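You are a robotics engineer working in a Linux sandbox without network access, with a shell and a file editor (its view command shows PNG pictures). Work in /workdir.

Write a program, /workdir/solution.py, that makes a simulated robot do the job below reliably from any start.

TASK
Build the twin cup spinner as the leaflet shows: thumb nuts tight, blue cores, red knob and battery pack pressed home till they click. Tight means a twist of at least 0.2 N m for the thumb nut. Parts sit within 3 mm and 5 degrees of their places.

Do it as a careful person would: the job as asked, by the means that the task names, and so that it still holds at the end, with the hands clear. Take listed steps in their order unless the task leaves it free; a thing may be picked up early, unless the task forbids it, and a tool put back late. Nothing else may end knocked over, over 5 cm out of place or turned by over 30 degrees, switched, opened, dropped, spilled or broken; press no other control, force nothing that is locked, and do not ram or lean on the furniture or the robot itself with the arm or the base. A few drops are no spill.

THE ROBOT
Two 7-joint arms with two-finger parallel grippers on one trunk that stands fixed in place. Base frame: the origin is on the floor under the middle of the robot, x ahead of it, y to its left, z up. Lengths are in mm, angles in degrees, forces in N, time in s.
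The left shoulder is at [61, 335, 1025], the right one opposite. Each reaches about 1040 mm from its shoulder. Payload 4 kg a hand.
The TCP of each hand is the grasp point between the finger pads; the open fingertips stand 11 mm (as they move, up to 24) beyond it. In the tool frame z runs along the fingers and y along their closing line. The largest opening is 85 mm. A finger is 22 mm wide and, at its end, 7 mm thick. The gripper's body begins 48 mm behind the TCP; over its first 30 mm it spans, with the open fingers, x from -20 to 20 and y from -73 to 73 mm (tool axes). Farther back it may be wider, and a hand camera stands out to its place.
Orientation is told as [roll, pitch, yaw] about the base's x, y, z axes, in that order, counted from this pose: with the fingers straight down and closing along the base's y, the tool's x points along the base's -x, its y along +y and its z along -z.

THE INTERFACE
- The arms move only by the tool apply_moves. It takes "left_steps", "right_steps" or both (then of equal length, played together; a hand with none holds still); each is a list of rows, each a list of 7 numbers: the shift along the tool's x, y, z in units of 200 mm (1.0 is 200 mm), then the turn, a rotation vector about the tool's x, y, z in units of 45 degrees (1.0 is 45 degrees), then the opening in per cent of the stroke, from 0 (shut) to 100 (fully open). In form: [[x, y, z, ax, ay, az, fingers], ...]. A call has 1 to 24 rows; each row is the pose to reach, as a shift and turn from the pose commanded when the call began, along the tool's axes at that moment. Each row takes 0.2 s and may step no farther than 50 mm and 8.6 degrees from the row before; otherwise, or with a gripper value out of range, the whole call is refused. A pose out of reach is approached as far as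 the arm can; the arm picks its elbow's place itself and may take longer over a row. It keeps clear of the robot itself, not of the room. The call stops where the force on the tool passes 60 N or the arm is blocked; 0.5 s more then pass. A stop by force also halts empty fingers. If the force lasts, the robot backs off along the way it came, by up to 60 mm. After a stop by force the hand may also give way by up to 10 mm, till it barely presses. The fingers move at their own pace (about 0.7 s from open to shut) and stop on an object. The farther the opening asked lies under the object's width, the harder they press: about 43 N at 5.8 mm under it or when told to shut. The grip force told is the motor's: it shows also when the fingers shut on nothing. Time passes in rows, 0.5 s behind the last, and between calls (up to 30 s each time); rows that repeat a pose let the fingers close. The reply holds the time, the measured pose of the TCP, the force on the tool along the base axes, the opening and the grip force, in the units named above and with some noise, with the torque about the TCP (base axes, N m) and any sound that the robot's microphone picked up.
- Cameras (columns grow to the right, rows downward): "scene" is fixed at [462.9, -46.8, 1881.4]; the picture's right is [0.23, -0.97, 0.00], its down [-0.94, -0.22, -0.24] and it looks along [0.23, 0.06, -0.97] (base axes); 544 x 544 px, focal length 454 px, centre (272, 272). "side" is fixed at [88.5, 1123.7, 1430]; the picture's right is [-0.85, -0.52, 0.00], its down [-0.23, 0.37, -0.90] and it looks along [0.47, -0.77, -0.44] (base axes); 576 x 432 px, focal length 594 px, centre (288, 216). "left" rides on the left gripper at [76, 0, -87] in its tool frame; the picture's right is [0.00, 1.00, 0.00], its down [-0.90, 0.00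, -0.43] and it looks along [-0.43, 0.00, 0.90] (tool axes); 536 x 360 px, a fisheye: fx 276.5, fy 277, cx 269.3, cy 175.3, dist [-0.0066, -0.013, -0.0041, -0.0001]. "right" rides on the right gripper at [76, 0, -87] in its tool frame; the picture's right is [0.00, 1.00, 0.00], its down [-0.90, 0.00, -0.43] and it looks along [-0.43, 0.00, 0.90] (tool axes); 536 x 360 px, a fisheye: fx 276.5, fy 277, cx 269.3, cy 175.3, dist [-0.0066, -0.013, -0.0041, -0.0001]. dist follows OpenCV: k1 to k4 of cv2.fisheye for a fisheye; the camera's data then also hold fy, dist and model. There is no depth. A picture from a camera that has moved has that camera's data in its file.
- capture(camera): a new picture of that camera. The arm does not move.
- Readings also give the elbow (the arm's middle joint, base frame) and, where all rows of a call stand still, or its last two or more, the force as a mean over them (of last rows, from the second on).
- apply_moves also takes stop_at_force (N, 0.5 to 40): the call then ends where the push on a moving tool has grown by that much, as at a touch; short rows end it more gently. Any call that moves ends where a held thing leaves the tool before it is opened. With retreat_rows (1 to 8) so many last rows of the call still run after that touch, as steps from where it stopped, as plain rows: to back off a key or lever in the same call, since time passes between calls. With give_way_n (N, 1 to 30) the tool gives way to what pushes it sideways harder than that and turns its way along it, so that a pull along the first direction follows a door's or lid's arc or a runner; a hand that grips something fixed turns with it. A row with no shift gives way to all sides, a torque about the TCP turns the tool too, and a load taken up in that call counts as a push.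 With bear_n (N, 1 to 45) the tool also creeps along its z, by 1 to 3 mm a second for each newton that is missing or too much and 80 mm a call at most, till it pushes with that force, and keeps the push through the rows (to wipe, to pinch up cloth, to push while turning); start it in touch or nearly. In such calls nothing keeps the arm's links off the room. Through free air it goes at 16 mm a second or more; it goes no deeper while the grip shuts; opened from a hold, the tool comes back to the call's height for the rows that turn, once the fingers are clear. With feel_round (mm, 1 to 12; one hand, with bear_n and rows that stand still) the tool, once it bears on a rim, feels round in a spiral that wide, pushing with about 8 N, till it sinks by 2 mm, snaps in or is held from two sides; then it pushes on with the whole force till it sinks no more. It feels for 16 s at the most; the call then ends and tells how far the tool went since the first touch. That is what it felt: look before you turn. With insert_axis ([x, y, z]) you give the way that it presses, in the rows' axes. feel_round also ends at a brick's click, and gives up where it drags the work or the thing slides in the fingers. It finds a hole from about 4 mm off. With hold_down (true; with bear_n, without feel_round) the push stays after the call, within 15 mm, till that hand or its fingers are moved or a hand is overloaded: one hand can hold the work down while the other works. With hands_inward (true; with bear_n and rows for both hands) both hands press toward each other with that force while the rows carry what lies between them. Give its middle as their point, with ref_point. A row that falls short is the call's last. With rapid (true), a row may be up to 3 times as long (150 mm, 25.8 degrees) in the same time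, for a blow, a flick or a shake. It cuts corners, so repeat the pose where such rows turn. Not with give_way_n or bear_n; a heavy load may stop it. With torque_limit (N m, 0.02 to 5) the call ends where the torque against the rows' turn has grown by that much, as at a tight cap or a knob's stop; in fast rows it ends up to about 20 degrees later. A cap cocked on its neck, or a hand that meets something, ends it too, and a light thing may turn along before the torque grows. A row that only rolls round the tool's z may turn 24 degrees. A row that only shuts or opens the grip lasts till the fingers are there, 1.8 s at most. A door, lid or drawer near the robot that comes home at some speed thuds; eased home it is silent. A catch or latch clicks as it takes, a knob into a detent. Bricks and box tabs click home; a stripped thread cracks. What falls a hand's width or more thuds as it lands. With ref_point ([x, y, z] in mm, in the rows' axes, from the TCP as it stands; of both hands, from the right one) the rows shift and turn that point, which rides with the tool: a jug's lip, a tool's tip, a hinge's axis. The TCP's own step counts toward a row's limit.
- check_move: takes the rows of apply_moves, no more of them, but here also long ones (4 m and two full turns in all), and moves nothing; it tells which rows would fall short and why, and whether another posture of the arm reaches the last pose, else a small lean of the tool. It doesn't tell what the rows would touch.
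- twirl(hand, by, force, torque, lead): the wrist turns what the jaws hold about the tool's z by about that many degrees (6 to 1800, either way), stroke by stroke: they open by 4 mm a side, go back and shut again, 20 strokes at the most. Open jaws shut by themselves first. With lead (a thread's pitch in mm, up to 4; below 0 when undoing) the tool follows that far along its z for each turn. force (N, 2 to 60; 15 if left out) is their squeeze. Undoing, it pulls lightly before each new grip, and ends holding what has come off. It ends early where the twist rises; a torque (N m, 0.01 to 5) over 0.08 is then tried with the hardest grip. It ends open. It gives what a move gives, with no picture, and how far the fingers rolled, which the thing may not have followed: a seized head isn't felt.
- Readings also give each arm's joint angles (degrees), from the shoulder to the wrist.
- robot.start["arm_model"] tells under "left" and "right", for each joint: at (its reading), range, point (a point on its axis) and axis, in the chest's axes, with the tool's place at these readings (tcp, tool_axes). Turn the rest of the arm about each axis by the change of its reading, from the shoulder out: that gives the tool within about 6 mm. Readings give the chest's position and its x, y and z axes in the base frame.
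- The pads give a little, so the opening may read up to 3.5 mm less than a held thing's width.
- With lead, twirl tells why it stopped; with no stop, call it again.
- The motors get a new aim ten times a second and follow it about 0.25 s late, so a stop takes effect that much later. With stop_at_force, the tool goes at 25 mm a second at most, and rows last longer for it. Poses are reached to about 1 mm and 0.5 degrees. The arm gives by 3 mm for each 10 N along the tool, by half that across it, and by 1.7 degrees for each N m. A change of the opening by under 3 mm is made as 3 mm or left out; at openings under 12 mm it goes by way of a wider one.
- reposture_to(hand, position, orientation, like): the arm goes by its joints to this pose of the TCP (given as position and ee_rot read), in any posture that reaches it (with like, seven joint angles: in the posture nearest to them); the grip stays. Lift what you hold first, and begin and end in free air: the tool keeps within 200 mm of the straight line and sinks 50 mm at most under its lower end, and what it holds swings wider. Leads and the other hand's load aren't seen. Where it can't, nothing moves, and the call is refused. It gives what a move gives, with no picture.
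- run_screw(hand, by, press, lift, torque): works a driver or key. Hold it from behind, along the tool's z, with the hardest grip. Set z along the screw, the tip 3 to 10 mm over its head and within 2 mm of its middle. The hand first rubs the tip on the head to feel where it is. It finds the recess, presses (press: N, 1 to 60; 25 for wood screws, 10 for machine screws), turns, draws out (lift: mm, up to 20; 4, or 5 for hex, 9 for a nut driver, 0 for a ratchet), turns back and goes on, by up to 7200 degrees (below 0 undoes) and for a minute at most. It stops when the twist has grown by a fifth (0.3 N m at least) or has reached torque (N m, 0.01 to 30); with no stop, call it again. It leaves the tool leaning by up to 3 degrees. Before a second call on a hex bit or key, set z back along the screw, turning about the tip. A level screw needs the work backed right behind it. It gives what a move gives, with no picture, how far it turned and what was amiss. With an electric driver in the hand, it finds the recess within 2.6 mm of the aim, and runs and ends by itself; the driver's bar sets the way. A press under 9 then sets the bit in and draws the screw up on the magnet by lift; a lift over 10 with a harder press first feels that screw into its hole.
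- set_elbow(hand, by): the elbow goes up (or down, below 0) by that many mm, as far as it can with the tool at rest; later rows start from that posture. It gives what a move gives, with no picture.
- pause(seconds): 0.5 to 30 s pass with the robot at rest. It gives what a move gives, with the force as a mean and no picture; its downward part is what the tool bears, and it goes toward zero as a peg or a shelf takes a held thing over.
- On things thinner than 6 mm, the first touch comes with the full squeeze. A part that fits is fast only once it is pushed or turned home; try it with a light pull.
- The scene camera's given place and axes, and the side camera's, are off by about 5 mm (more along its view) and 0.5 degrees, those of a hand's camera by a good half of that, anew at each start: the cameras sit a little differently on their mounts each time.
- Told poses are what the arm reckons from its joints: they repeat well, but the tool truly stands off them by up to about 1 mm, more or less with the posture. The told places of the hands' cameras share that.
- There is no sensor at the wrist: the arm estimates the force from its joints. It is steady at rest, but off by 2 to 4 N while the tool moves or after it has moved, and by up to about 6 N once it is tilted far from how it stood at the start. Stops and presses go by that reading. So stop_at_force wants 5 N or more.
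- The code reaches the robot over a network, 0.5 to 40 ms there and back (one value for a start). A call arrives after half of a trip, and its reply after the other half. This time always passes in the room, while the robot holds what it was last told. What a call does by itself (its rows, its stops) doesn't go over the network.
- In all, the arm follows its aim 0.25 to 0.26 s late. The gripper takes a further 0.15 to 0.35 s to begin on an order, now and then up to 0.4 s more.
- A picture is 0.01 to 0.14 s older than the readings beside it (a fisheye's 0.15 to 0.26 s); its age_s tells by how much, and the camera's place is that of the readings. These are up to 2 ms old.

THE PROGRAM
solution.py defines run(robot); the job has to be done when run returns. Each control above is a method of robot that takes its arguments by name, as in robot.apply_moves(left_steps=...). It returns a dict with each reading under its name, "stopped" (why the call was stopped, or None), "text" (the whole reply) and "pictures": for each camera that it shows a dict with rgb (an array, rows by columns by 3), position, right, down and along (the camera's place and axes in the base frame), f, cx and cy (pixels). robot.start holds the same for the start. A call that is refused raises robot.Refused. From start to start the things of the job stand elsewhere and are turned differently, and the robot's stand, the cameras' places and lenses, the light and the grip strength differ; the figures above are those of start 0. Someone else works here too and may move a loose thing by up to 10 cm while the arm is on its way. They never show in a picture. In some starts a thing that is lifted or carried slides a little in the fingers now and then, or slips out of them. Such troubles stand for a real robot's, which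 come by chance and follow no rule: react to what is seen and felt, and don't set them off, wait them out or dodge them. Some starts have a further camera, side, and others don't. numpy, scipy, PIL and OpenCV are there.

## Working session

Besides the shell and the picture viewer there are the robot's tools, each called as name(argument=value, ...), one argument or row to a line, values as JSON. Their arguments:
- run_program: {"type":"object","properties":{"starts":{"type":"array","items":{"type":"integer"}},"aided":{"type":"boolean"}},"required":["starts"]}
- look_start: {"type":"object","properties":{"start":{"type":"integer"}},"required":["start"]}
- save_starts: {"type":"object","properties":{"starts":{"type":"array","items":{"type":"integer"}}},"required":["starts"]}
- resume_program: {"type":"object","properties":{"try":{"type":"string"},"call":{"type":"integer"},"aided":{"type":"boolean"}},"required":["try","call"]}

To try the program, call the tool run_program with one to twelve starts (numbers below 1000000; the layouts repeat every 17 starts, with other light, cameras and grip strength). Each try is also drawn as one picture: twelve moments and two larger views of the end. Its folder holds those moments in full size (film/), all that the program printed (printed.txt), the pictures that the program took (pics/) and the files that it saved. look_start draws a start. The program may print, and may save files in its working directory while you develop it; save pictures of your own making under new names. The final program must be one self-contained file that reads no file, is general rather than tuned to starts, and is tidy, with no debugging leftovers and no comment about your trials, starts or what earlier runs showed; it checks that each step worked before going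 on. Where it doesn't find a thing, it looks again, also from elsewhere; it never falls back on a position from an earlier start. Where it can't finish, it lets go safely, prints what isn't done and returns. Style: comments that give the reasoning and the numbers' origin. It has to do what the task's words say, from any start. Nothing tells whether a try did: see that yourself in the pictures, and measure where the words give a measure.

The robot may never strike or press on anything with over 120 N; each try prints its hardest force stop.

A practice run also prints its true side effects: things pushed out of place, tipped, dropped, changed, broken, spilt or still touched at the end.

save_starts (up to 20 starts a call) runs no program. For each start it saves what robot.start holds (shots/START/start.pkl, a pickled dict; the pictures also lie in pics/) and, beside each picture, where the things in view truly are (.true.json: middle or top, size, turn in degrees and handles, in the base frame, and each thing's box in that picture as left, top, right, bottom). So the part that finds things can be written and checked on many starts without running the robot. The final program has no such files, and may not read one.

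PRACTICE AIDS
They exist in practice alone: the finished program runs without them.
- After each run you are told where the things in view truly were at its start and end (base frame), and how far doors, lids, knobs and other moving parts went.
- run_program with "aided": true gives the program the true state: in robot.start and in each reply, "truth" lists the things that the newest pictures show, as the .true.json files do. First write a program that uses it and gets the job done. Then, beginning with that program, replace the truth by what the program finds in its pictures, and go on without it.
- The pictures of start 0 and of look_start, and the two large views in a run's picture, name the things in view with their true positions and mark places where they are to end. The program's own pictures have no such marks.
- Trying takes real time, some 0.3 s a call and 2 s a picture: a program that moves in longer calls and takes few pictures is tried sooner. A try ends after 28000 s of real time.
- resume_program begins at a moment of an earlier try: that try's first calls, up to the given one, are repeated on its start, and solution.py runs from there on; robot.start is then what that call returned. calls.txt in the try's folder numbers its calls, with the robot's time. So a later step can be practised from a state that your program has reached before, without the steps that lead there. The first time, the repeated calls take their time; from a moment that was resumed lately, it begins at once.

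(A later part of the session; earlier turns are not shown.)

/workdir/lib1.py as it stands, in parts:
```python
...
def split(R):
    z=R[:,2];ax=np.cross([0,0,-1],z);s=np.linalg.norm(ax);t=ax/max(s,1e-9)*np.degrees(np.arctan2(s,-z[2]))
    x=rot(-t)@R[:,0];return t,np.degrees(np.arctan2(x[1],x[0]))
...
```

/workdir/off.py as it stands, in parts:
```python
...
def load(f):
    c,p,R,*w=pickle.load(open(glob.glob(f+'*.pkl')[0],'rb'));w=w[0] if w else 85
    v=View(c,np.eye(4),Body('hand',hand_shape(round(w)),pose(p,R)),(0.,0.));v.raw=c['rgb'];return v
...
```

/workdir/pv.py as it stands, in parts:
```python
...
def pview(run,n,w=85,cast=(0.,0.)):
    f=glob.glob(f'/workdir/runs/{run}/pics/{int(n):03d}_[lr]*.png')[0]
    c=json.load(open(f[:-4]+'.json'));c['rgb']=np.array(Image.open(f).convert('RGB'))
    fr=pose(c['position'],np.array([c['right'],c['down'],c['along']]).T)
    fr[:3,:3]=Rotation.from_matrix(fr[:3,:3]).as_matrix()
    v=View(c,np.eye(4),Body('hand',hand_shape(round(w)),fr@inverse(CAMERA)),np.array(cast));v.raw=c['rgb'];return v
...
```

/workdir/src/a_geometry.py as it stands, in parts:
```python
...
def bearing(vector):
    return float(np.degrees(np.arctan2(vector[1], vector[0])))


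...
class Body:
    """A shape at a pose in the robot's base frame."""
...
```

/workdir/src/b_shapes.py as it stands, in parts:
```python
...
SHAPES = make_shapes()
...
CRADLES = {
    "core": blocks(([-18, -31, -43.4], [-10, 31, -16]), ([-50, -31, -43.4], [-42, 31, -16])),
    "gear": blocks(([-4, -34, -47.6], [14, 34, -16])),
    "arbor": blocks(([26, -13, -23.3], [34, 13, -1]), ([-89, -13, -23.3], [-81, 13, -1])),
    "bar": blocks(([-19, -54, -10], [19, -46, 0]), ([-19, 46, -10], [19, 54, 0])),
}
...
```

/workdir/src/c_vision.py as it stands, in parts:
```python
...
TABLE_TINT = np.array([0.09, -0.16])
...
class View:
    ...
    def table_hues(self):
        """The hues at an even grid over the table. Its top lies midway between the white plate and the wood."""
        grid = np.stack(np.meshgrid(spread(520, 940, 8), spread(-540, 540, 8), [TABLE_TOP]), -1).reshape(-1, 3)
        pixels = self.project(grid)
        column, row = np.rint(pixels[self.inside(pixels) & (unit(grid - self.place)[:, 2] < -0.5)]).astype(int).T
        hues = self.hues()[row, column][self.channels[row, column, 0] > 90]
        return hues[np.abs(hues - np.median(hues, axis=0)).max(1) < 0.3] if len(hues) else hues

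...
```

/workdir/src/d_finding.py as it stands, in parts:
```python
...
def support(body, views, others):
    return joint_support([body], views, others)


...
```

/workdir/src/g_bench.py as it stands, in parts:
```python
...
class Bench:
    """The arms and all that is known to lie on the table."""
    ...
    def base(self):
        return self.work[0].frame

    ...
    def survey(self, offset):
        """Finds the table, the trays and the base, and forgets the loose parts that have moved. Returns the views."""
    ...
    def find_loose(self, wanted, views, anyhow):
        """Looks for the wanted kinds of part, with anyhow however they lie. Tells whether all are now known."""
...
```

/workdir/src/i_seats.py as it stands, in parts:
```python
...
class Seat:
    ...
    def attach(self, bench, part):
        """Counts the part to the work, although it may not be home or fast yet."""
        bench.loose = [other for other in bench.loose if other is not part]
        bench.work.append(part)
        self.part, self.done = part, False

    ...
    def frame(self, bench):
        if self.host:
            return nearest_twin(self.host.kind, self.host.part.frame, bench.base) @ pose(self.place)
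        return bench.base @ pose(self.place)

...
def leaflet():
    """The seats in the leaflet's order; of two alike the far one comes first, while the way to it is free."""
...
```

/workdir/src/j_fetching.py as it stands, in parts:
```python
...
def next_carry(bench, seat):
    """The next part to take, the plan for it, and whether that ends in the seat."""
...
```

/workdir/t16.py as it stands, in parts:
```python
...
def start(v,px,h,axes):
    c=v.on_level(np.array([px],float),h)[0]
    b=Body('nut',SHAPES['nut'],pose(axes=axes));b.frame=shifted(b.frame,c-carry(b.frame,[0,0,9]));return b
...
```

```bash
cd /workdir && cat src/g_bench.py src/f_grips.py
```

```text
# ---------------------------------------------------------------- the bench: what lies where, and getting about

# The hand camera is set at 25 degrees to the fingers, so with this lean it looks straight down.
LOOKING_DOWN = tool_axes(0, -25 * Y)
SURVEY = {"left": (450, 270, 90), "right": (-400, -225, -50)}


class Bench:
    """The arms and all that is known to lie on the table."""

    def __init__(self, robot):
        self.robot = robot
        self.arms = self.left, self.right = Arm(robot, "left"), Arm(robot, "right")
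        self.scenery, self.loose = [], []
        self.work = [Body(kind, SHAPES[kind], np.eye(4)) for kind in ("plate", "base")]  # and the parts fitted so far
        self.doubted = []  # loose parts that have already given a false alarm
        self.clutter = np.zeros((0, 3))
        self.calibrated = False

    @property
    def known(self):
        return self.scenery + self.work + self.loose

    def others(self, *parts):
        return [body for body in self.known if body not in parts]

    @property
    def base(self):
        return self.work[0].frame

    def set_base(self, frame):
        """Sets the work flat on the table at the frame's place and bearing."""
        change = pose([*frame[:2, 3], TABLE_TOP + PLATE_THICKNESS], yaw=bearing(frame[:3, 0])) @ inverse(self.base)
        for body in self.work:
            body.frame = change @ body.frame

    def ceiling(self):
        """The height above which the way is free: 14 mm over the guard, the tallest part, or whatever is taller."""
        held = [arm.load for arm in self.arms]
        return 14 + max([TABLE_TOP + 113] + [highest(body) for body in self.work + self.loose if body not in held])

    def raised(self, arm, frame):
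        """The tool pose, lifted as far as it takes to bring the hand and its load above the ceiling."""
        low = lowest(Body("hand", hand_shape(round(min(arm.width, arm.opening)), True), frame))
        if arm.load:
            low = min(low, lowest(arm.load.at(frame @ arm.load_pose)))
        return shifted(frame, Z * max(self.ceiling() - low, 0))

    def rise(self, arm):
        if self.raised(arm, arm.frame)[2, 3] > arm.place[2] + 2:
            arm.move(self.raised(arm, arm.frame), pace=25)

    def travel(self, arm, goal, beside=False):
        """Goes to the ceiling over the goal. The other arm makes way first, unless this one is to work beside it."""
        other = self.left if arm is self.right else self.right
        if not (beside or other.load):
            self.park(other)
        self.rise(arm)
        poses = [arm.within_reach(self.raised(arm, frame)) for frame in arm.way(self.raised(arm, goal))]
        drive({arm: bridged([arm.frame] + poses + poses[-1:])[1:]})

    def park(self, arm):
        if length(arm.place - arm.perch[:3, 3]) > 30:
            self.travel(arm, arm.perch, beside=True)

    def take_posture(self):
        """Elbows up, which keeps them off the walls, and wrists in the middle of their roll."""
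        for arm in self.arms:
            arm.read(self.robot.reposture_to(hand=arm.name, position=arm.perch[:3, 3].tolist(),
                                             orientation=[0, 0, 179.9], like=[0, 20, 0, 90, 0, 70, 0]))

    def picture_table(self, offset):
        """Views of the whole table from both hands, a list for each, with the colour casts taken out."""
        cameras = []
        for arm in self.arms:
            arm.opening, sideways, views = WIDEST, SURVEY[arm.name], []
            for x, y in [(710, y) for y in sideways] + [(560, y) for y in sideways[::-1]]:
                self.travel(arm, pose(np.add([x, y, 920], offset), LOOKING_DOWN))
                views.append(arm.look())
            arm.cast = np.median(np.vstack([view.table_hues() for view in views]), axis=0) - TABLE_TINT
            for view in views:
                view.cast = arm.cast
            cameras.append(views)
        return cameras

    def survey(self, offset):
        """Finds the table, the trays and the base, and forgets the loose parts that have moved. Returns the views."""
        cameras = self.picture_table(offset)
        views = sum(cameras, [])
        for camera in () if self.calibrated else cameras:
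            seat_on_pads(camera)
        table = find_table(views)
        trays = find_boards("tray", 2, views, table)
        find_work(self.work, views, table)
        mounts = calibrate(cameras, [self.work] + [[tray] for tray in trays], [table] + trays + self.work)
        if not self.calibrated:
            self.left.mount, self.right.mount = mounts
            self.calibrated = True
        # A wall may stand at the table's end, which is some 345 mm from a tray's middle.
        for arm in self.arms:
            arm.wall = max(arm.side * tray.place[1] for tray in trays) + 335
        walls = [Body("wall", blocks(([0, 0, 0], [1200, 500 * arm.side, 2000])), pose(Y * arm.side * arm.wall))
                 for arm in self.arms]
        cradles = [self.moved_along(body, trays) for body in self.scenery if body.kind == "cradle"]
        self.scenery = [table] + trays + walls + cradles
        self.loose = [part for part in self.loose if self.still_there(part, views)]
        return views

    def find_loose(self, wanted, views, anyhow):
        """Looks for the wanted kinds of part, with anyhow however they lie. Tells whether all are now known."""
        for kind in LOOKS:
            for _ in range(wanted.count(kind) - sum(part.kind == kind for part in self.loose)):
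                part = find(kind, views, self.known)
                if anyhow and (part is None or support(part, part.views, self.known) < 0.7):
                    both = filter(None, [part, find(kind, views, self.known, anyhow=True)])
                    part = max(both, key=lambda body: evidence(body, body.views, self.known), default=None)
                if part:
                    self.loose.append(part)
                    self.note_cradle(part)
        self.clutter = find_clutter(views, self.known)
        return len(self.loose) >= len(wanted)

    def moved_along(self, cradle, trays):
        """The cradle, moved as its tray has been since the last survey."""
        old_trays = [body for body in self.scenery if body.kind == "tray"]
        old = min(old_trays, key=lambda tray: length(tray.place - cradle.place))
        new = min(trays, key=lambda tray: length(tray.place - old.place))
        return cradle.at(nearest_twin("tray", new.frame, old.frame) @ inverse(old.frame) @ cradle.frame)

    def still_there(self, part, views):
        part.views = facing(views, part, self.known)
        lean = 0 if is_level(part) else 2
        refine([part], part.views, self.others(part), [2, 2, 0.3, lean, lean, 2])
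        return support(part, part.views, self.known) > 0.62

    def note_cradle(self, part):
        above = lowest(part) - ground(part.centre[None], self.known)[0]
        if part.kind in CRADLES and abs(above - LOOKS[part.kind].cradle) < 3:
            self.scenery = [body for body in self.scenery if body.kind != "cradle" or body.gap(part.skin) > 1]
            self.scenery.append(Body("cradle", CRADLES[part.kind], part.frame))

    def review(self, part, views):
        """Fits a loose part to fresh close views, unless its neighbours hide it. Older ones help tell how it lies."""
        others = self.others(part)
        if len(edge_hits(part, views[-1:], others)) < 25:
            return
        # A part without older views was set down flat by the robot, and one view can't tell a lean from a turn.
        may_lean = bool(part.views)
        seen = by_hub(part, views[-1], others, may_lean) if part.kind in ("nut", "knob") else part
        seen = settle(seen, views + part.views[:2], others, may_lean) if len(views) == 1 else seen.at(seen.frame)
        lean = 0 if is_level(seen) else 2
        refine([seen], views, others, [4, 4, 0.3, lean, lean, 3], [[4, 4, 0, 0, 0, 1]])
        # The arm errs differently in each posture, and the last one is nearest to that of the grip.
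        refine([seen], views[-1:], others, [0.7, 0.7, 0, 0, 0, 0], reaches=(2, 1.5))
        if shows(views[-1], seen, others):
            part.frame = by_stripe(seen, views[-1]) if part.kind == "battery" else seen.frame
        else:
            self.doubt(part)

    def doubt(self, part):
        """Calls for a new look at the table. If that has already shown the part in its old place, it is trusted."""
        if part not in self.doubted:
            self.doubted.append(part)
            raise Trouble(f"the {part.kind} is not where it was seen")

    def check_neighbours(self, part, view):
        """A part that has left its place nearby may now stand in the hand's way."""
        for other in self.loose:
            if other is not part and other.gap(part.skin, 150) < 150:
                hits = edge_hits(other, [view], self.known)
                if len(hits) > 30 and hits.mean() < 0.3 and colour_share(view, other, self.known) < 0.3:
                    self.doubt(other)

    def sight_work(self, view, plays=()):
        """Fits the work to a view; plays are the freedoms that some of its parts have on their own.

        The work's height and tilt are left a little free to take up the arm's own error in this posture.
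        """
        self.set_base(self.base)
        whole = Freedom([5, 5, 0.8, 0.12, 0.12, 2], self.work, [self.base] * len(self.work))
        pairs = [(view, body) for body in self.work]
        search(pairs, whole, [5, 5, 0, 0, 0, 1.5], self.known)
        fit(pairs, [whole], self.known, (3, 2))
        for play in plays:
            search([(view, part) for part, _ in play.members], play, [2 * play.sigma[0], 0, 0, 0, 0, 0], self.known)
        fit(pairs, [whole, *plays], self.known, (2, 1.5))
        if joint_support(self.work, [view], self.known) < 0.42:
            raise Trouble("the base is not where it was seen")

    def sight_load(self, arm, view):
        """Fits the held part to a view. It can slide and swing between the pads, and hardly move across them.

        Mostly it is where it was taken, and a slip has to show clearly before it is believed; above all one
        along the line of sight, which changes nothing in the picture but the part's size.
        """
        pads, others, options = arm.frame @ pose(Z * (tip_reach(arm.width) - 10)), self.others(arm.load), []
        sideways, _, ahead = arm.frame[:3, :3].T @ (pads[:3, 3] - view.place)
        line_of_sight = pads @ pose(axes=turn(Y * np.degrees(np.arctan2(sideways, ahead))))
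        for frame, slide, sink, swing, par in ((line_of_sight, 1, 0.3, 0.6, 0.45), (pads, 0.5, 6, 3, 0.55),
                                               (pads, 4, 4, 5, 0.63), (pads, 12, 12, 15, 0.66)):
            part = arm.load.at(arm.frame @ arm.taken_pose)
            slip = Freedom([slide, 0.4, sink, 0.4, swing, 0.5], [part], [frame])
            search([(view, part)], slip, [slide, 0, sink, 0, swing, 0], others)
            fit([(view, part)], [slip], others)
            options.append((evidence(part, [view], others, par), frame is pads, part))
        _, slipped, part = max(options, key=lambda option: option[0])
        if shows(view, part, others):
            arm.note_load(part.frame, slipped)
        elif colour_share(view, arm.load, others) < 0.6:
            raise Trouble(f"the {part.kind} is not seen in the hand")

    def close_in(self, arm, goal):
        """The last stretch to a grip, slowly and ready to stop."""
        touched = arm.feel(arm.way(goal, pace=6), 10)
        if length(arm.place - goal[:3, 3]) > 3.5:
            raise Trouble("the fingers met something on their way in")
        if touched:
            arm.move(backed(arm.frame, 1.5))

    def take(self, part, plan, locate):
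        """Takes hold of the part, which locate fits to fresh views on the way.

        Returns False if the part lies so much otherwise than thought that it needs a new plan.
        """
        arm, thought = plan.arm, part.at(part.frame)
        arm.opening = WIDEST
        self.travel(arm, backed(part.frame @ plan.grip, STANDOFF))
        views = [arm.look()]
        locate(part, views)
        self.check_neighbours(part, views[0])
        part.frame = nearest_twin(part.kind, part.frame, thought.frame)
        if length(part.centre - thought.centre) > 5 or length(turn_vector(inverse(part.frame) @ thought.frame)) > 8:
            part.views = views + part.views[:1]
            return False
        arm.opening = plan.take_opening
        arm.move(backed(part.frame @ plan.grip, STANDOFF), pace=BRISK, rest=1)
        locate(part, views + [arm.look()])
        if part.frame[:3, 2] @ thought.frame[:3, 2] < 0:  # Only the nearer view has shown which way round it is.
            return False
        self.close_in(arm, part.frame @ plan.grip)
        arm.grip(0)
        if not plan.width - 4 < arm.width < plan.width + 2:
            raise Trouble(f"the fingers closed on {arm.width:.0f} mm, which is not the {part.kind}")
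        # The pads centre the part between them; along them it sits as the hand came to stand.
        short = carry(inverse(arm.frame), (part.frame @ plan.grip)[:3, 3]) * [1, 0, 1]
        arm.load, arm.taken_at, arm.taken_width = part, arm.frame, arm.width
        arm.note_load(arm.frame @ pose(short) @ inverse(plan.grip))
        return True

    def lift(self, arm):
        """Eases the load off what it lies on, so that neither is dragged along by a quick start."""
        arm.move(shifted(arm.frame, 15 * Z), pace=5)

    def let_go(self, arm, opening):
        """Opens the fingers a little and draws them out along their length."""
        arm.load = None
        arm.grip(opening)
        # An arm that has pushed is aimed past where it stands, and jumps there when it next moves. So the first step
        # is short, and the rest sets out from back on the line, lest a finger drag the part out again.
        clear, out = backed(arm.frame, 5), backed(arm.frame, STANDOFF)
        play({arm: [clear] * 2})
        arm.move(clear, out, pace=10)

    def set_down(self, arm, goal, opening):
        """Stands the held part down at goal, by touch."""
        part = arm.load
        self.travel(arm, goal @ inverse(arm.load_pose))
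        self.sight_load(arm, arm.look())
        tool = nearest_twin(part.kind, goal, part.frame) @ inverse(arm.load_pose)
        arm.move(shifted(tool, 25 * Z), pace=BRISK)
        arm.feel(arm.way(shifted(tool, 4 * Z), pace=6) + [shifted(tool, z * Z) for z in spread(-3, 3, 1)[::-1]], 6)
        self.let_go(arm, opening)
        part.views = []
        if ROUND.get(part.kind) != 0:  # Those that roll may have gone into a cradle.
            part.frame = lowered(levelled(part), self.known).frame


def is_level(body):
    return np.abs(body.frame[2, :3]).max() > 0.9999


def nearest_twin(kind, frame, like):
    """Among the poses that a part can't tell from frame, the one turned least from like."""
    if kind in ROUND:
        old, new = like[:3, ROUND[kind]], frame[:3, ROUND[kind]]
        across = np.cross(old, new) + 1e-6 * like[:3, 1]  # The small term gives a half turn its axis.
        return pose(frame[:3, 3], turn(unit(across) * angle_between(old, new)) @ like[:3, :3])
    return min(twins(kind, frame), key=lambda twin: length(turn_vector(inverse(twin) @ like)))


# ---------------------------------------------------------------- choosing a grip

# Where a part can be pinched: a point midway between the pads, the closing line (None: any line across the part's
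# round axis), the width there, how far the fingertips go past the point, and a cost for being second best.
# The pinches that cost 3 serve for parts that have fallen flat.
PINCHES = {
    "pan": [((0, 0, 13), Y, 55.6, 6, 0), ((49, 0, 13), X, 2.5, 6, 2.5), ((-49, 0, 13), X, 2.5, 6, 2.5),
            ((0, 26.5, 13), unit(Y - 0.057 * Z), 2.5, 6, 2), ((0, -26.5, 13), unit(Y + 0.057 * Z), 2.5, 6, 2)],
    "block": [((0, 0, 45), X, 13.8, 9, 0), ((0, 0, 51), Y, 72.7, -0.5, 3), ((0, 0, 30.15), Z, 60.3, 5, 3)],
    "arbor": [((13.5, 0, 0), None, 15.8, 6, 0), ((-42, 0, 0), None, 15.8, 6, 0.3)],
    "bar": [((0, y, 3.85), X, 13.9, past, abs(y) / 40 + cost)
            for past, cost in ((6, 0), (1, 3)) for y in (0, 24, -24, 48, -48)] + [((0, 0, 3.85), Z, 7.7, 2, 3)],
    "nut": [((0, 0, 9), None, 25.3, 5.5, 0)],
    "gear": [((8.5, 0, 0), None, 62.5, 6, 0), ((22.5, 0, 0), None, 25.9, 6, 0.5)],
    "core": [((-28, 0, 0), None, 55.9, 7, 0)],
    "battery": [((0, 0, 21), Y, 47.6, 6, 0), ((0, 0, 21), X, 31.8, 6, 0.2), ((0, 0, 20), Z, 39.6, 5, 1)],
    "motor": [((0, 0, 56), Y, 41.6, 8, 0), ((0, 0, 65), X, 41.6, 7, 1.5)],
    "knob": [((0, 0, 8), None, 24.6, 5, 0)],
    "guard": [((0, 0, 97.5), X, 13.4, 6, 0), ((0, 87.9, 35), Y, 15.8, 5, 3), ((0, -87.9, 35), Y, 15.8, 5, 3)],
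    "stud": [((0, 0, STUD_TOP - 14), None, 5.8, 9, 0), ((0, 0, STUD_TOP - 6), None, 5.8, 5, 2)],
}
STANDOFF = 35.0  # The fingers come in along their length from this far back.


@functools.lru_cache(maxsize=None)
def grips(kind):
    """Every way to hold a kind of part: the tool's poses in the part's axes, the widths and the costs."""
    frames, widths, costs = [], [], []
    for centre, closing, width, past, cost in PINCHES[kind]:
        if closing is None:
            axis = np.eye(3)[ROUND[kind]]
            lines, step = [turn(axis * angle) @ np.roll(axis, 1) for angle in range(0, 360, 10)], 10
        else:
            axis, lines, step = unit(np.cross(closing, np.roll(np.rint(closing), 1))), [closing, -closing], 5
        for line in lines:
            for along in turn(np.outer(range(0, 360, step), line)) @ axis:
                axes = np.stack([np.cross(line, along), line, along], 1)
                # Fingers that slant across a low part have to hold it with their lower corner, to clear the table.
                slant = kind in ("nut", "knob") and 0.6 < abs(along[2]) < 0.8
                for shallower, aside in itertools.product(*([(0, 2, 4, 6), (0, 6, -6)] if slant else [(0, 2, 4), [0]])):
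                    frames.append(pose(centre, axes) @ pose([aside, 0, past - shallower - tip_reach(width)]))
                    widths.append(width)
                    costs.append(cost + 0.3 * (shallower + abs(aside)))
    return np.array(frames), np.array(widths), np.array(costs)


def twins(kind, frame):
    """The poses in which a part is the same as in this one."""
    if kind in ROUND:
        return [frame @ pose(axes=turn(np.eye(3)[ROUND[kind]] * angle)) for angle in range(0, 360, 10)]
    return [frame, frame @ pose(yaw=180)] if kind in TWOFOLD else [frame]


def lowest(body):
    return body.corners[:, 2].min()


def highest(body):
    return body.corners[:, 2].max()


class Room:
    """Tells how much room the hand has among some bodies."""

    PLENTY = 7.0

    def __init__(self, bodies):
        self.bodies, self.memory = bodies, {}
        self.cloud = np.vstack([np.zeros((0, 3))] + [body.skin for body in bodies
                                                     if body.kind not in ("table", "wall", "tray", "plate")])

    def around(self, frame, opening):
        key = (np.rint(frame * 50).astype(int).tobytes(), round(opening))
        if key not in self.memory:
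            # The hand's corners find flat faces, and the bodies' skins find edges and pins.
            hand = Body("hand", hand_shape(round(opening), True), frame)
            corners = hand.corners
            self.memory[key] = min([hand.gap(self.cloud, self.PLENTY)]
                                   + [body.gap(corners, self.PLENTY) for body in self.bodies])
        return self.memory[key]

    def opening(self, frames, width, gaps):
        """The cost for lack of room at these poses, and the opening that shares the room best with the part."""
        best = (-np.inf, 0)
        for gap in gaps:
            opening = float(np.clip(width + 2 * gap, 13, WIDEST))
            room = min(self.around(frame, opening) for frame in frames)
            best = max(best, (min(room, gap, self.around(frames[0], width)), opening))
            if room >= gap or room < -4:
                break
        return (max(gaps[0] - best[0], 0) / 4) ** 2 + 1 / best[0] if best[0] > 0.7 else np.inf, best[1]


class Plan:
    """How a part gets to a goal: by which arm and grip, with what openings to take it and to let it go."""

    def __init__(self, cost, arm, grip, width, goal, take_opening, release_opening):
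        self.cost, self.arm, self.grip, self.width, self.goal = cost, arm, grip, width, goal
        self.take_opening, self.release_opening = take_opening, release_opening


def clears_ground(frames, widths, bodies):
    """For many tool poses at once, whether the lower corner of each fingertip stays off the table and the boards."""
    x, y, z, place = np.moveaxis(frames[..., :3, :], -1, 0)
    corner = place + z * tip_reach(widths)[:, None] - 11 * x * np.sign(x[..., 2:])
    tips = np.stack([corner + side * y * widths[:, None] / 2 for side in (-1, 1)])
    return (tips[..., 2] > ground(tips.reshape(-1, 3), bodies).reshape(tips.shape[:-1]) + 0.7).all(0)


def plan_carry(part, goals, arms, others, ceiling, lead_in=np.zeros(3), most_lean=52, camera_side=np.zeros(3)):
    """The cheapest way to take a part and set it at one of the goals; None if there is none.

    The part comes to its goal from lead_in away, with the tool leaning by most_lean at the most and,
    if it can be, with the camera toward camera_side.
    """
    frames, widths, costs = grips(part.kind)
    goals, takes = np.array(goals), part.frame @ frames
    keep = np.any([np.isfinite(arm.effort(takes)) for arm in arms], axis=0) & clears_ground(takes, widths, others)
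    keep &= (goals[:, 2, :3] @ frames[:, :3, 2].T).min(0) <= -np.cos(np.radians(most_lean))
    if not keep.any():
        return None
    frames, widths, costs = frames[keep], widths[keep], costs[keep]
    takes, sets = part.frame @ frames, goals[:, None] @ frames
    rises = [pose(Z * (ceiling - lowest(part))), pose(lead_in * [1, 1, 0] + Z * (ceiling - lowest(part.at(goals[0]))))]
    totals, possible = [], (-sets[..., 2, 2] >= np.cos(np.radians(most_lean))) & clears_ground(sets, widths, others)
    for arm in arms:
        total = costs + arm.effort(takes) + 1.5 * arm.effort(sets) - sets[..., :3, 0] @ camera_side
        total += np.abs(arm.posture(takes)[2] - arm.posture(sets)[2]) / 200
        total += np.abs(arm.posture(takes)[2] - arm.posture(arm.frame)[2]) / 300
        fine = np.isfinite(arm.effort(rises[0] @ takes, 7) + arm.effort(rises[1] @ sets, 7))
        totals.append(np.where(fine & possible, total, np.inf))
    totals, room, itself, best = np.array(totals), Room(others), Room([part]), None
    for index in np.argsort(totals, axis=None):
        arm, goal, n = np.unravel_index(index, totals.shape)
        cost = totals[arm, goal, n]
        if cost >= (best.cost if best else np.inf) or len(room.memory) > 1500:
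            break
        cramped, take_opening = room.opening([takes[n], backed(takes[n], STANDOFF)], widths[n], (7, 5, 3.5, 2.5))
        if cost + cramped >= (best.cost if best else np.inf) or itself.around(takes[n], take_opening) < 0.7:
            continue
        cost += cramped
        cramped, release_opening = room.opening([sets[goal, n], shifted(sets[goal, n], lead_in)], widths[n], (4, 2.5))
        if cost + cramped < (best.cost if best else np.inf):
            best = Plan(cost + cramped, arms[arm], frames[n], widths[n], goals[goal], take_opening, release_opening)
    return best
```

```bash
cd /workdir && cat t14.py t5.py pv.py; cat src/z_run.py; tail -30 runs/050_start41/printed.txt; tail -20 runs/050_start43/printed.txt; ls runs/050_start41 runs/050_start43
```

```text
# dry run with a dropped part: t14.py layout seed
from t5 import *
import t5
t5.log=lambda *a:None
def dropped(k,rng,only=None):
    vs,_=cached(k)
    for idx,rests in ((0,[UPSIDE_DOWN,ON_LEFT,UPRIGHT]),(2,[ON_BACK]),(4,[UPRIGHT]),(6,[ON_BACK,ON_BACK,ON_BACK]),(8,[ON_BACK,UPSIDE_DOWN]),(12,[ON_BACK,ON_FRONT,UPRIGHT]),(14,[ON_BACK,ON_FRONT,UPRIGHT]),(16,[UPSIDE_DOWN,ON_LEFT]),(17,[ON_FRONT,ON_LEFT]),(18,[ON_BACK,UPSIDE_DOWN]),(19,[ON_BACK])):
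      for rest in rests:
        b=bench(k);b.clutter=find_clutter(vs,b.known);b.set_base(home_of_base(b));seats=leaflet()
        s=seats[idx]
        if only and s.kind not in only: continue
        for q in seats[:idx]:
            p=next(p for p in b.loose if p.kind==q.kind);p.frame=q.frame(b);q.attach(b,p)
        same=[p for p in b.loose if p.kind==s.kind];part=same[0]
        for p in same[1:]: b.loose.remove(p)
        spots=list(itertools.islice(free_spots(b,part,rest,4,part.centre+rng.normal(size=3)*25,False),1))[0]
        part.frame=spots[rng.integers(len(spots))]
        t=time.process_time();line=f'{k} {s.kind} up={part.frame[2,:3].round()} at {part.centre.round()} yaw {bearing(part.frame[:3,1]):.0f}'
        try:
            for _ in range(6):
                p,plan,final=next_carry(b,s);f=lambda g:'%.0f/%.0f'%(length(lean_and_roll(g)[0]),lean_and_roll(g)[1])
                line+=f' [{"" if final else p.kind+"->"+str(plan.goal[:3,3].round())} {plan.arm.name[0]} c{plan.cost:.0f} {f(p.frame@plan.grip)} {f(plan.goal@plan.grip)}]'
                p.frame=plan.goal if final or p.kind!="bar" else lowered(levelled(p.at(plan.goal)),b.known).frame;plan.arm.frame=plan.goal@plan.grip
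                if final: break
            else: line+=' NOT FINAL'
        except Trouble as e: line+=' TROUBLE '+str(e)
        print(line+' %.0fs'%(time.process_time()-t),flush=True)
dropped(int(sys.argv[1]),np.random.default_rng(int(sys.argv[2])),sys.argv[3:])
# offline planning on the surveyed layouts
from t3 import *
import types
exec(open('dev/harness.py').read())
def log(*a): print(*a,flush=True)
def bench(k):
    r=types.SimpleNamespace(start=pickle.load(open(f'shots/{k}/start.pkl','rb')));b=Bench(r)
    B=[Body(a,SHAPES.get(a) or blocks(([0,-900,-40],[700,900,0])),f) for a,f in pickle.load(open(f'v/found{k}.pkl','rb'))]
    trays=B[3:5];b.work=B[1:3];b.loose=B[5:]
    b.scenery=B[:1]+trays+[Body("wall", blocks(([0, 0, 0], [1200, 500 * side, 2000])),pose([0, side * (max(side * tray.place[1] for tray in trays) + 335), 0])) for side in (-1, 1)]
    for p in b.loose: b.note_cradle(p)
    for a in b.arms: a.frame=pose([470,370*a.side,960],FINGERS_DOWN)
    return b
if __name__=='__main__':
  for k in map(int,sys.argv[1:]):
    b=bench(k);h=home_of_base(b);print(k,pf(b.base),'gap %.0f'%b.work[0].at(h).gap(surroundings(b)),end=' ');plan_base_grips(b,base_path(b,h))
# view clean-run pictures: pv.py run n1 n2 ...
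from off import *
import sys,json
from PIL import Image
def pview(run,n,w=85,cast=(0.,0.)):
    f=glob.glob(f'/workdir/runs/{run}/pics/{int(n):03d}_[lr]*.png')[0]
    c=json.load(open(f[:-4]+'.json'));c['rgb']=np.array(Image.open(f).convert('RGB'))
    fr=pose(c['position'],np.array([c['right'],c['down'],c['along']]).T)
    fr[:3,:3]=Rotation.from_matrix(fr[:3,:3]).as_matrix()
    v=View(c,np.eye(4),Body('hand',hand_shape(round(w)),fr@inverse(CAMERA)),np.array(cast));v.raw=c['rgb'];return v
if __name__=='__main__':
    ims=[]
    for n in sys.argv[3:]:
        v=pview(sys.argv[1],n);im=draw(v,[],None,float(sys.argv[2]));cv2.putText(im,n,(10,30),0,1,(0,255,255),2);ims.append(im)
    tile(ims,3)


# ---------------------------------------------------------------- the whole job

# Each new look at the table is from other places than the last, in case something was hidden.
SURVEY_OFFSETS = ((0, 0, 0), (-25, 30, 15), (10, -30, 30), (-45, 0, 5))
MOST_SETBACKS = 7  # in a row, without another part fitted


def inspect(bench, seat, views):
    """Checks a fitted part against the views; only a place that is in plain sight can be found amiss or empty.

    A part that was home has the benefit of the doubt till a second survey, from other places, agrees.
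    """
    part, was = seat.part, seat.part.frame
    near = facing(views, part, bench.known)
    in_sight, gone = len(edge_hits(part, near, bench.known)) > 60, False
    try:
        measure(bench, seat, part, near)
        # From this far, a half hidden part's height is good to 3 mm only.
        amiss = in_sight and support(part, near, bench.known) > 0.6 and not seat.is_near(bench, part, 5, 4, 6)
    except Trouble:
        amiss = gone = in_sight and not any(rider.part for rider in seat.riders)
    seat.in_doubt = amiss and seat.done and not seat.in_doubt
    if seat.in_doubt or not amiss:
        part.frame = was
    elif gone:
        seat.detach(bench)
    else:
        seat.done = False


def look_into(bench, seat, views):
    """A part that slipped from the fingers over its seat may have dropped right in."""
    options = []
    for back in spread(0, seat.entry, 8):
        part = Body(seat.kind, SHAPES[seat.kind], shifted(seat.frame(bench), -back * seat.direction(bench)))
        near = facing(views, part, bench.known)
        with contextlib.suppress(Trouble):
            measure(bench, seat, part, near)
            if colour_share(near[0], part, bench.known) > 0.6:
                options.append((support(part, near, bench.known), part))
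    proof, part = max(options, key=lambda option: option[0], default=(0, None))
    if proof > 0.55:
        seat.attach(bench, part)


def take_stock(bench, seats, offsets, anyhow):
    """Looks the table over: what sits in its seat, and where the other parts lie. Looks again in case of doubt."""
    for offset in itertools.islice(offsets, 3):
        views = bench.survey(offset)
        for seat in seats:
            if seat.part:
                inspect(bench, seat, views)
        empty = [seat for seat in seats if not seat.part]
        if empty and anyhow and sum(part.kind == empty[0].kind for part in bench.loose) < sum(
                seat.kind == empty[0].kind for seat in empty):
            look_into(bench, empty[0], views)
        if not bench.find_loose([seat.kind for seat in empty if not seat.part], views, anyhow):
            anyhow = True
        elif not any(seat.in_doubt for seat in seats):
            return


def build(bench, seats):
    """Fits what is still to be fitted, in the leaflet's order."""
    # Once parts are on the base, it is moved only if it has strayed far; that is by the nuts, which may turn.
    if base_astray(bench) > (3 if any(seat.part for seat in seats) else 1):
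        for seat in seats:
            seat.done &= seat.kind != "nut"
        bring_base(bench)
    for seat in (seat for seat in seats if seat.is_open):
        seat.tries = seat.tries + 1 if seat.part else 0
        if not (seat.kind == "nut" and seat.part and seat.is_home(bench, seat.short)):
            fit_part(bench, seat)
        if not seat.done:
            tighten(bench, seat)


def unload(bench, arm, seat):
    """Gets rid of a held part: it is left in its seat if it is on its way in, and else put back by touch."""
    part = arm.load
    if seat and part.kind == seat.kind and seat.engages(bench, part):
        seat.clicked |= arm.heard_click
        seat.attach(bench, part)
    else:
        if seat and part.kind == seat.kind and seat.is_near(bench, part, seat.entry + 5, 15, 30):
            withdraw(bench, arm, seat)
        bench.travel(arm, arm.taken_at)
        arm.feel(arm.way(shifted(arm.taken_at, -3 * Z), pace=5), 6)
    bench.let_go(arm, min(arm.width + 9, WIDEST))


def free_hands(bench, seats):
    """After a setback, gets both hands empty and back to their perches without disturbing more."""
    seat = next((seat for seat in seats if not seat.part), None)
    reply = bench.robot.pause(seconds=1)
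    for arm in bench.arms:
        arm.read(reply)
        if arm.load and arm.width < arm.taken_width - 4:
            bench.loose = [part for part in bench.loose if part is not arm.load]
            arm.load = None
    for arm in sorted(bench.arms, key=lambda arm: arm.load is not None):
        with contextlib.suppress(Trouble):
            if arm.load:
                unload(bench, arm, seat)
            elif bench.raised(arm, arm.frame)[2, 3] > arm.place[2] + 2:
                arm.grip(max(arm.opening, min(arm.width + 9, WIDEST)) if arm.opening < arm.width else arm.opening)
                arm.feel(arm.way(backed(arm.frame, STANDOFF), pace=5), 15)
            bench.rise(arm)
    for arm in bench.arms:
        with contextlib.suppress(Trouble):
            bench.park(arm)
    bench.take_posture()


def run(robot):
    bench, seats = Bench(robot), leaflet()
    offsets, setbacks, most_done, finished = itertools.cycle(SURVEY_OFFSETS), 0, 0, False
    bench.take_posture()
    while not finished and setbacks < MOST_SETBACKS:
        try:
            take_stock(bench, seats, offsets, setbacks > 0)
            finished = not any(seat.is_open for seat in seats)
            if not finished:
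                build(bench, seats)
        except (Trouble, robot.Refused, ValueError) as trouble:
            print("Setback:", trouble)
            with contextlib.suppress(robot.Refused):
                free_hands(bench, seats)
        done = sum(seat.done for seat in seats)
        setbacks, most_done = 1 if done > most_done else setbacks + 1, max(done, most_done)
    for arm in bench.arms:
        with contextlib.suppress(Trouble, robot.Refused):
            bench.park(arm)
    undone = [seat.kind for seat in seats if not seat.done]
    if finished and not undone:
        print("The spinner is built.")
    else:
        print("Not done:", ", ".join(undone) or "the last look at the spinner")
Setback: the nut is not where it was seen
Setback: a move was stopped: stopped in row 5 (left hand): the held thing left the tool; the commanded pose is now the measured one
Setback: no grip on the nut serves
Setback: no grip on the nut serves
Setback: no grip on the nut serves
Setback: no grip on the nut serves
Setback: no grip on the nut serves
Setback: no grip on the nut serves
Not done: nut, gear, gear, core, core, battery, motor, knob, guard
Setback: a move was stopped: stopped in row 4 (right hand): the held thing left the tool; the commanded pose is now the measured one
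Setback: an arm fell short of a pose
Setback: no guard is to be seen
Setback: no guard is to be seen
Setback: no guard is to be seen
Setback: no guard is to be seen
Setback: no guard is to be seen
Setback: no guard is to be seen
Setback: no guard is to be seen
Not done: guard
runs/050_start41:
calls.txt
film
film.png
pics
printed.txt
solution.py

runs/050_start43:
calls.txt
film
film.png
pics
printed.txt
solution.py
```

```bash
cd /workdir && export OMP_NUM_THREADS=1 && ls runs/050_start41/pics | tail -14 | tr '\n' ' '; echo; ls runs/050_start43/pics | tail -26 | tr '\n' ' '; echo; cat off.py t3.py | head -80; cat src/i_seats.py; cat src/e_arms.py | sed -n 1,120p
```

```text
715_left.json 715_left.png 719_right.json 719_right.png 721_right.json 721_right.png 723_right.json 723_right.png 725_right.json 725_right.png 727_right.json 727_right.png 729_right.json 729_right.png 
956_left.json 956_left.png 958_left.json 958_left.png 965_left.json 965_left.png 967_left.json 967_left.png 971_left.json 971_left.png 978_left.json 978_left.png 985_left.json 985_left.png 987_left.json 987_left.png 989_left.json 989_left.png 991_left.json 991_left.png 993_left.json 993_left.png 995_left.json 995_left.png 999_right.json 999_right.png 
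# offline helpers on top of the real sources
import glob,pickle
for f in sorted(glob.glob('/workdir/src/[a-y]_*.py')): exec(compile(open(f).read(),f,'exec'))
np.set_printoptions(precision=2,suppress=True,linewidth=200)
def load(f):
    c,p,R,*w=pickle.load(open(glob.glob(f+'*.pkl')[0],'rb'));w=w[0] if w else 85
    v=View(c,np.eye(4),Body('hand',hand_shape(round(w)),pose(p,R)),(0.,0.));v.raw=c['rgb'];return v
def draw(view,bodies,others=None,s=3,box=None,gam=0.8):
    im=(255*(np.clip(view.rgb if not hasattr(view,'raw') else view.raw,0,255)[:,:,::-1]/255.)**gam).astype(np.uint8)
    im=cv2.resize(im,None,fx=s,fy=s,interpolation=cv2.INTER_CUBIC)
    for b in bodies:
        if not len(b.shape.edges): continue
        o=Outline(view,b,bodies if others is None else others,2)
        if not len(o.points): continue
        off,w=o.match(1.5)
        for p,f,q in zip(o.pixels,off,w):
            cv2.circle(im,tuple(int(x) for x in (p+.5)*s*4),3,(0,255,0) if abs(f)<.7 and q>.4 else (0,0,255),-1,cv2.LINE_AA,2)
    if box is not None: im=im[max(0,int(box[1]*s)):int(box[3]*s),max(0,int(box[0]*s)):int(box[2]*s)]
    return im
def tile(ims,cols,dst='/workdir/v/a.png'):
    h=max(i.shape[0] for i in ims);w=max(i.shape[1] for i in ims)
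    ims=[np.pad(i,((0,h-i.shape[0]),(0,w-i.shape[1]),(0,0))) for i in ims]
    while len(ims)%cols: ims.append(ims[0]*0)
    cv2.imwrite(dst,np.vstack([np.hstack(ims[i:i+cols]) for i in range(0,len(ims),cols)]))
from off import *
from truth import truth
import sys,time
def rundir(k): return glob.glob(f'/workdir/runs/00[89]_start{k}')[0] if k<13 else f'/workdir/runs/010_start{k}'
def survey(k):
    V=[[load(f'{rundir(k)}/v{n:03d}') for n in ns] for ns in (range(1,7),range(7,13))]
    for vs in V:
        cast=np.median(np.vstack([v.table_hues() for v in vs]),axis=0)-TABLE_TINT
        m=Freedom([2.5,2.5,2.5,.3,.3,.3],vs,[v.frame for v in vs]);pp=[(v,Body('fingers',pad_edges(85.1),v.hand.frame)) for v in vs]
        search(pp,m,[7,7,6,0,0,0],[]);fit(pp,[m],[])
        for v in vs: v.cast=cast
    vs=V[0]+V[1];table=find_table(vs);work,s=find_base(vs,table);trays=find_boards('tray',2,vs,table)
    known=[table]+work+trays
    M=calibrate(V,[work]+[[t] for t in trays],known)
    pickle.dump(([(v.frame,v.cast) for v in vs],[(b.kind,b.frame) for b in known],M),open(f'v/cal{k}.pkl','wb'))
    return vs,known,s,M
def cached(k):
    vs=[load(f'{rundir(k)}/v{n:03d}') for n in range(1,13)];a,b,M=pickle.load(open(f'/workdir/v/cal{k}.pkl','rb'))
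    for v,(f,c) in zip(vs,a): v.frame,v.cast=f,c
    return vs,[Body(k,SHAPES.get(k) or blocks(([0,-900,-40],[700,900,0])),f) for k,f in b]
if __name__=='__main__':
  for k in map(int,sys.argv[1:]):
    t=time.time();vs,known,s,M=survey(k);T=[x for x in truth(k) if 'base' in x['name']][0]
    print(k,'front',known[0].place[0],'base err',known[1].place[:2]-T['centre'][:2],round(wrapped(bearing(known[1].frame[:3,0])-T['yaw']),1),'%.2f'%s,[(*b.place[:2].round().tolist(),round(bearing(b.frame[:3,0])),round(support(b,facing(vs,b,most=6),known),2).item()) for b in known[3:]],'%.0fs'%(time.time()-t))


# ---------------------------------------------------------------- where the parts go

HOVER = 16.0  # A part is first lined up this far before it engages.
MOST_TRIES = 3


class Seat:
    """A part's place, on the base or on a host part, and the way in to it.

    The part engages entry mm before its place, and slides freely till it is short mm from it.
    """

    def __init__(self, kind, place, entry, way=-Z, host=None, short=0.0):
        self.kind, self.place, self.entry, self.way, self.host, self.short = kind, place, entry, way, host, short
        self.clicks = kind in ("core", "battery", "knob")
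        self.slack = {"pan": 3 * (X + Y), "arbor": 3 * X}.get(kind, 0)  # how far it may lie off the seat's line
        self.part, self.riders, self.tries = None, [], 0
        self.done = self.clicked = self.in_doubt = False
        if host:
            host.riders.append(self)

    @property
    def is_open(self):
        """Whether it is still to be worked on. A part that sits in it and can't be set right is left at last."""
        return not self.done and not (self.part and self.tries >= MOST_TRIES)

    def attach(self, bench, part):
        """Counts the part to the work, although it may not be home or fast yet."""
        bench.loose = [other for other in bench.loose if other is not part]
        bench.work.append(part)
        self.part, self.done = part, False

    def detach(self, bench):
        bench.work.remove(self.part)
        self.part, self.done = None, False

    def arms(self, bench):
        """The arms that may fit the part. The right hand is needed at the far end of a core's arbor."""
        return [bench.left] if self.kind == "core" else bench.arms

    def frame(self, bench):
        if self.host:
            return nearest_twin(self.host.kind, self.host.part.frame, bench.base) @ pose(self.place)
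        return bench.base @ pose(self.place)

    def direction(self, bench):
        return self.frame(bench)[:3, :3] @ self.way

    def plays(self, bench):
        """How the host can move with what rides on it: an arbor has 2 mm of end play, the motor under 1 mm."""
        if not self.host:
            return []
        parts = [seat.part for seat in [self.host, *self.host.riders] if seat.part]
        sigma = [2, 0.4, 0.2, 0, 0.2, 0.4] if self.host.kind == "arbor" else [0.5, 0.5, 0.3, 0, 0, 1]
        return [Freedom(sigma, parts, [pose(parts[0].place, bench.base[:3, :3])] * len(parts))]

    def in_line(self, bench, part, back=0.0):
        """The part's pose when it is in line with this seat and back mm short of it."""
        return shifted(nearest_twin(self.kind, self.frame(bench), part.frame), -back * self.direction(bench))

    def tool(self, bench, arm, back=0.0):
        return self.in_line(bench, arm.load, back) @ inverse(arm.load_pose)

    def left_to_go(self, bench, part):
        return (self.frame(bench)[:3, 3] - part.place) @ self.direction(bench)

    def is_near(self, bench, part, most_left, most_aside, most_turn):
        left = self.left_to_go(bench, part)
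        off = inverse(self.in_line(bench, part, left)) @ part.frame
        return -6 < left < most_left and length(off[:3, 3]) < most_aside and length(turn_vector(off)) < most_turn

    def engages(self, bench, part):
        """Whether the part is already on its way in, where it can only go on or back."""
        return self.is_near(bench, part, self.entry - 2, 6, 10)

    def is_home(self, bench, but_for=0.0):
        """The task allows 3 mm and 5 degrees; the rest of that is left for the camera's error."""
        return self.is_near(bench, self.part, 2 + but_for, 2.7, 4)


def leaflet():
    """The seats in the leaflet's order; of two alike the far one comes first, while the way to it is free."""
    sides = (1, -1)
    arbors = [Seat("arbor", (ARBOR_X, side * ARBOR_Y, ARBOR_Z), 20) for side in sides]
    motor = Seat("motor", (MOTOR_X, 0, 0), 17)
    return [
        *(Seat("pan", (PAN_X, side * ARBOR_Y, 0), 2.8) for side in sides),
        *(Seat("block", (x, 0, 0), STUD_TOP) for x in BLOCK_X),
        *arbors,
        *(Seat("bar", (x, 0, BLOCK_TOP), STUD_TOP - BLOCK_TOP) for x in BLOCK_X),
        *(Seat("nut", (x, side * STUD_Y, BAR_TOP), STUD_TOP - BAR_TOP, short=6.2) for x in BLOCK_X for side in sides),
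        *(Seat("gear", (85.6, 0, 0), 25.5, -X, arbor) for arbor in arbors),
        *(Seat("core", (-72, 0, 0), 41, X, arbor, short=1) for arbor in arbors),
        Seat("battery", (*BATTERY_XY, 0), SOCKET_TOP, short=5),
        motor,
        Seat("knob", (0, 0, MOTOR_TOP + 2.2), 9.2, host=motor, short=1.2),
        Seat("guard", (GUARD_X, 0, 0), 16),
    ]


# ---------------------------------------------------------------- the arms

UPPER_ARM, FOREARM, HAND = 420.8, 314.4, 309.0  # from robot.start["arm_model"]
LONGEST_REACH = 718.0  # Shoulder to wrist; the stretched arm measures 735, but follows badly near that.
FINGERS_DOWN = np.diag([1.0, -1.0, -1.0])  # with the camera on the far side, where the wrist's roll is centred
FAST, BRISK = 45.0, 14.0  # mm a row: above everything, and down among the parts
TURN_PER_ROW = 7.8


def tool_axes(roll, lean=(0, 0, 0)):
    """The tool's axes with its camera at the bearing roll, then leant by a level turn vector."""
    return turn(lean) @ turn(Z * roll) @ FINGERS_DOWN


def lean_and_roll(frame):
    lean = unit(np.cross(-Z, frame[:3, 2])) * angle_between(-Z, frame[:3, 2])
    return lean, bearing(turn(-lean) @ frame[:3, 0])


def backed(frames, by):
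    """Tool poses drawn back along their fingers."""
    return frames @ pose(-by * Z)


def bridged(poses):
    """The poses with more between them wherever a step is too long for a row."""
    out = poses[:1]
    for start, end in zip(poses, poses[1:]):
        step = inverse(start) @ end
        count = int(max(length(step[:3, 3]) / (FAST + 1), length(turn_vector(step)) / (TURN_PER_ROW + 0.2))) + 1
        out += [start @ pose(step[:3, 3] * t, turn(turn_vector(step) * t)) for t in np.arange(1, count + 1) / count]
    return out


class Arm:
    """One arm: its readings, its reach, its camera and what it holds."""

    def __init__(self, robot, name):
        self.robot, self.name = robot, name
        self.side = 1 if name == "left" else -1
        self.shoulder = np.add(robot.start["chest position"], [61, 335 * self.side, 0.3])
        self.perch = pose([440, 400 * self.side, 1175], FINGERS_DOWN)  # where it waits
        self.wall = 560.0  # how far to its side a wall may stand; the survey tells better
        self.mount, self.cast = np.eye(4), np.zeros(2)  # its camera's error in pose and in colour
        self.opening = WIDEST
        self.load = self.load_pose = None  # the held part, and its pose in the tool as last seen
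        self.taken_at = self.taken_width = self.taken_pose = None  # the tool's pose, opening and load_pose when taken
        self.heard_click = False
        self.read(robot.start)

    def read(self, reply):
        axes = Rotation.from_euler("xyz", reply[self.name + "_ee_rot"], degrees=True).as_matrix()
        self.frame = pose(reply[self.name + "_position"], axes @ np.diag([-1.0, 1.0, -1.0]))
        self.width = float(np.clip(reply[self.name + "_gripper_width"], 0, WIDEST))
        self.elbow_room = self.wall - self.side * reply[self.name + "_elbow"][1] - 50  # The arm is 100 mm thick.
        self.heard_click |= any(sound in str(reply.get("heard")) for sound in ("snap", "click"))
        if self.load:
            self.load.frame = self.frame @ self.load_pose
        return reply

    @property
    def place(self):
        return self.frame[:3, 3]

    def note_load(self, frame, lasting=True):
        self.load.frame, self.load_pose = frame, inverse(self.frame) @ frame
        if lasting:
            self.taken_pose = self.load_pose

    def hand(self, whole=False):
        return Body("hand", hand_shape(round(self.width), whole), self.frame)

    def posture(self, frames):
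        """For tool poses, with the elbow up: the wrist's distance from the shoulder, its bend and its roll."""
        x, z = frames[..., :3, 0], frames[..., :3, 2]
        span = frames[..., :3, 3] - HAND * z - self.shoulder
        far, along = np.linalg.norm(span, axis=-1, keepdims=True), unit(span)
        cosine = np.clip((far ** 2 + FOREARM ** 2 - UPPER_ARM ** 2) / (2 * far * FOREARM), -1, 1)
        forearm = along * cosine - unit(Z - along * along[..., 2:]) * np.sqrt(1 - cosine ** 2)
        hinge = unit(np.cross(forearm, z))
        bend = np.degrees(np.arccos(np.clip((forearm * z).sum(-1), -1, 1)))
        return far[..., 0], bend, np.degrees(np.arctan2((x * hinge).sum(-1), (x * np.cross(z, hinge)).sum(-1)))

    def effort(self, frames, slack=0.0):
        """How awkward tool poses are, about 1 for each thing that is. Out of the joints' ranges it is infinite."""
        far, bend, roll = self.posture(frames)
        lean = np.degrees(np.arccos(np.clip(-frames[..., 2, 2], -1, 1)))
        fine = (far < LONGEST_REACH + slack) & (far > 330) & (bend > 18) & (bend < 110) & (np.abs(roll) < 150)
        # This far across, the hand still passes 50 mm clear of the other one on its perch.
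        fine &= backed(frames, HAND)[..., 1, 3] * self.side > -200
        cost = (lean / 30) ** 2 + (roll / 140) ** 4 + (np.maximum(far - 695, 0) / 25) ** 2
        return np.where(fine & (lean < 52), cost + (np.maximum(35 - bend, 0) / 12) ** 2, np.inf)

    def way(self, *stops, pace=FAST):
        """Rows from here through the stops. The wrist rolls the way round that keeps it off its end stops."""
        poses, start = [], self.frame
        for stop in stops:
            ends = []
            for frame in (start, stop):
                lean, roll = lean_and_roll(frame)
                centred = bearing(frame[:3, 3] - HAND * frame[:3, 2] - self.shoulder) + self.posture(frame)[2]
                ends.append(np.concatenate([frame[:3, 3], lean, [centred + wrapped(roll - centred)]]))
            change = ends[1] - ends[0]
            count = int(max(length(change[:3]) / pace, length(change[3:]) / TURN_PER_ROW)) + 1
            # The arm cuts corners unless it is given a row's time to catch up.
            poses += poses[-1:] + [pose(at[:3], tool_axes(at[6], at[3:6]))
                                   for at in np.linspace(ends[0], ends[1], count + 1)[1:]]
            start = stop
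        return bridged([self.frame] + poses)[1:]

    def miss(self, frame):
        """How far the tool is from a pose; 1 stands for 4 mm or 2.5 degrees."""
        step = inverse(self.frame) @ frame
        return max(length(step[:3, 3]) / 4, length(turn_vector(step)) / 2.5)

    def within_reach(self, frame):
        """The tool pose, drawn level toward the shoulder as far as the wrist needs."""
        span = frame[:3, 3] - HAND * frame[:3, 2] - self.shoulder
```

```bash
cd /workdir && export OMP_NUM_THREADS=1 && cat > t30.py <<'EOF'
# replay a survey from a clean run's pictures: t30.py run first last layout done
from pv import *
import types,time,re,os
def replay(run,first,last,k,done):
    r=types.SimpleNamespace(start=pickle.load(open(f'shots/{k}/start.pkl','rb')));b=Bench(r)
    fs=sorted((int(os.path.basename(f).split('_')[0]),'left' in os.path.basename(f)) for f in glob.glob(f'runs/{run}/pics/*_[lr]*.png'))
    cams=[[pview(run,n) for n,l in fs if first<=n<=last and l==side] for side in (True,False)]
    for vs in cams:
        cast=np.median(np.vstack([v.table_hues() for v in vs]),axis=0)-TABLE_TINT
        for v in vs: v.cast=cast
    b.picture_table=lambda o:cams
    seats=leaflet()
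    for s in seats[:done]:
        s.attach(b,Body(s.kind,SHAPES[s.kind],s.frame(b)));s.done=True
    views=b.survey(0)
    for a in b.arms: a.frame=a.perch
    return b,seats,views
if __name__=='__main__':
    t=time.time();run=sys.argv[1];b,seats,views=replay(run,*map(int,sys.argv[2:6]))
    print(len(views),'base',b.base[:3,3],bearing(b.base[:3,0]),[(x.kind,x.place) for x in b.scenery],time.time()-t,flush=True)
    b.find_loose([s.kind for s in seats if not s.part],views,True)
    for p in b.loose: print(p.kind,p.centre,p.frame[2,:3],round(bearing(p.frame[:3,1])),round(support(p,p.views,b.known),2))
    pickle.dump(([(x.kind,x.frame) for x in b.work],[(x.kind,x.frame,[k for k,v in CRADLES.items() if v is x.shape]) for x in b.scenery],[(x.kind,x.frame) for x in b.loose],b.clutter),open(f'v/state_{run}.pkl','wb'))
    print(time.time()-t,flush=True)
    try:
        p,plan,final=next_carry(b,next(s for s in seats if not s.part));print(p.kind,plan.arm.name,plan.cost,final,plan.goal[:3,3])
    except Trouble as e: print('TROUBLE',e)
    print(time.time()-t)
EOF
(timeout 200 python3 t30.py 050_start41 705 729 7 11 > v/t41.txt 2>&1 &) ; timeout 200 python3 t30.py 050_start43 1509 1533 9 19; sleep 5; cat v/t41.txt
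```

```text
Traceback (most recent call last):
  File "/workdir/t30.py", line 19, in <module>
    t=time.time();run=sys.argv[1];b,seats,views=replay(run,*map(int,sys.argv[2:6]))
                                                ~~~~~~^^^^^^^^^^^^^^^^^^^^^^^^^^^^^
  File "/workdir/t30.py", line 15, in replay
    views=b.survey(0)
  File "/workdir/src/g_bench.py", line 96, in survey
    find_work(self.work, views, table)
    ~~~~~~~~~^^^^^^^^^^^^^^^^^^^^^^^^^
  File "/workdir/src/d_finding.py", line 421, in find_work
    raise Trouble("the base is not to be seen")
off.Trouble: the base is not to be seen
```

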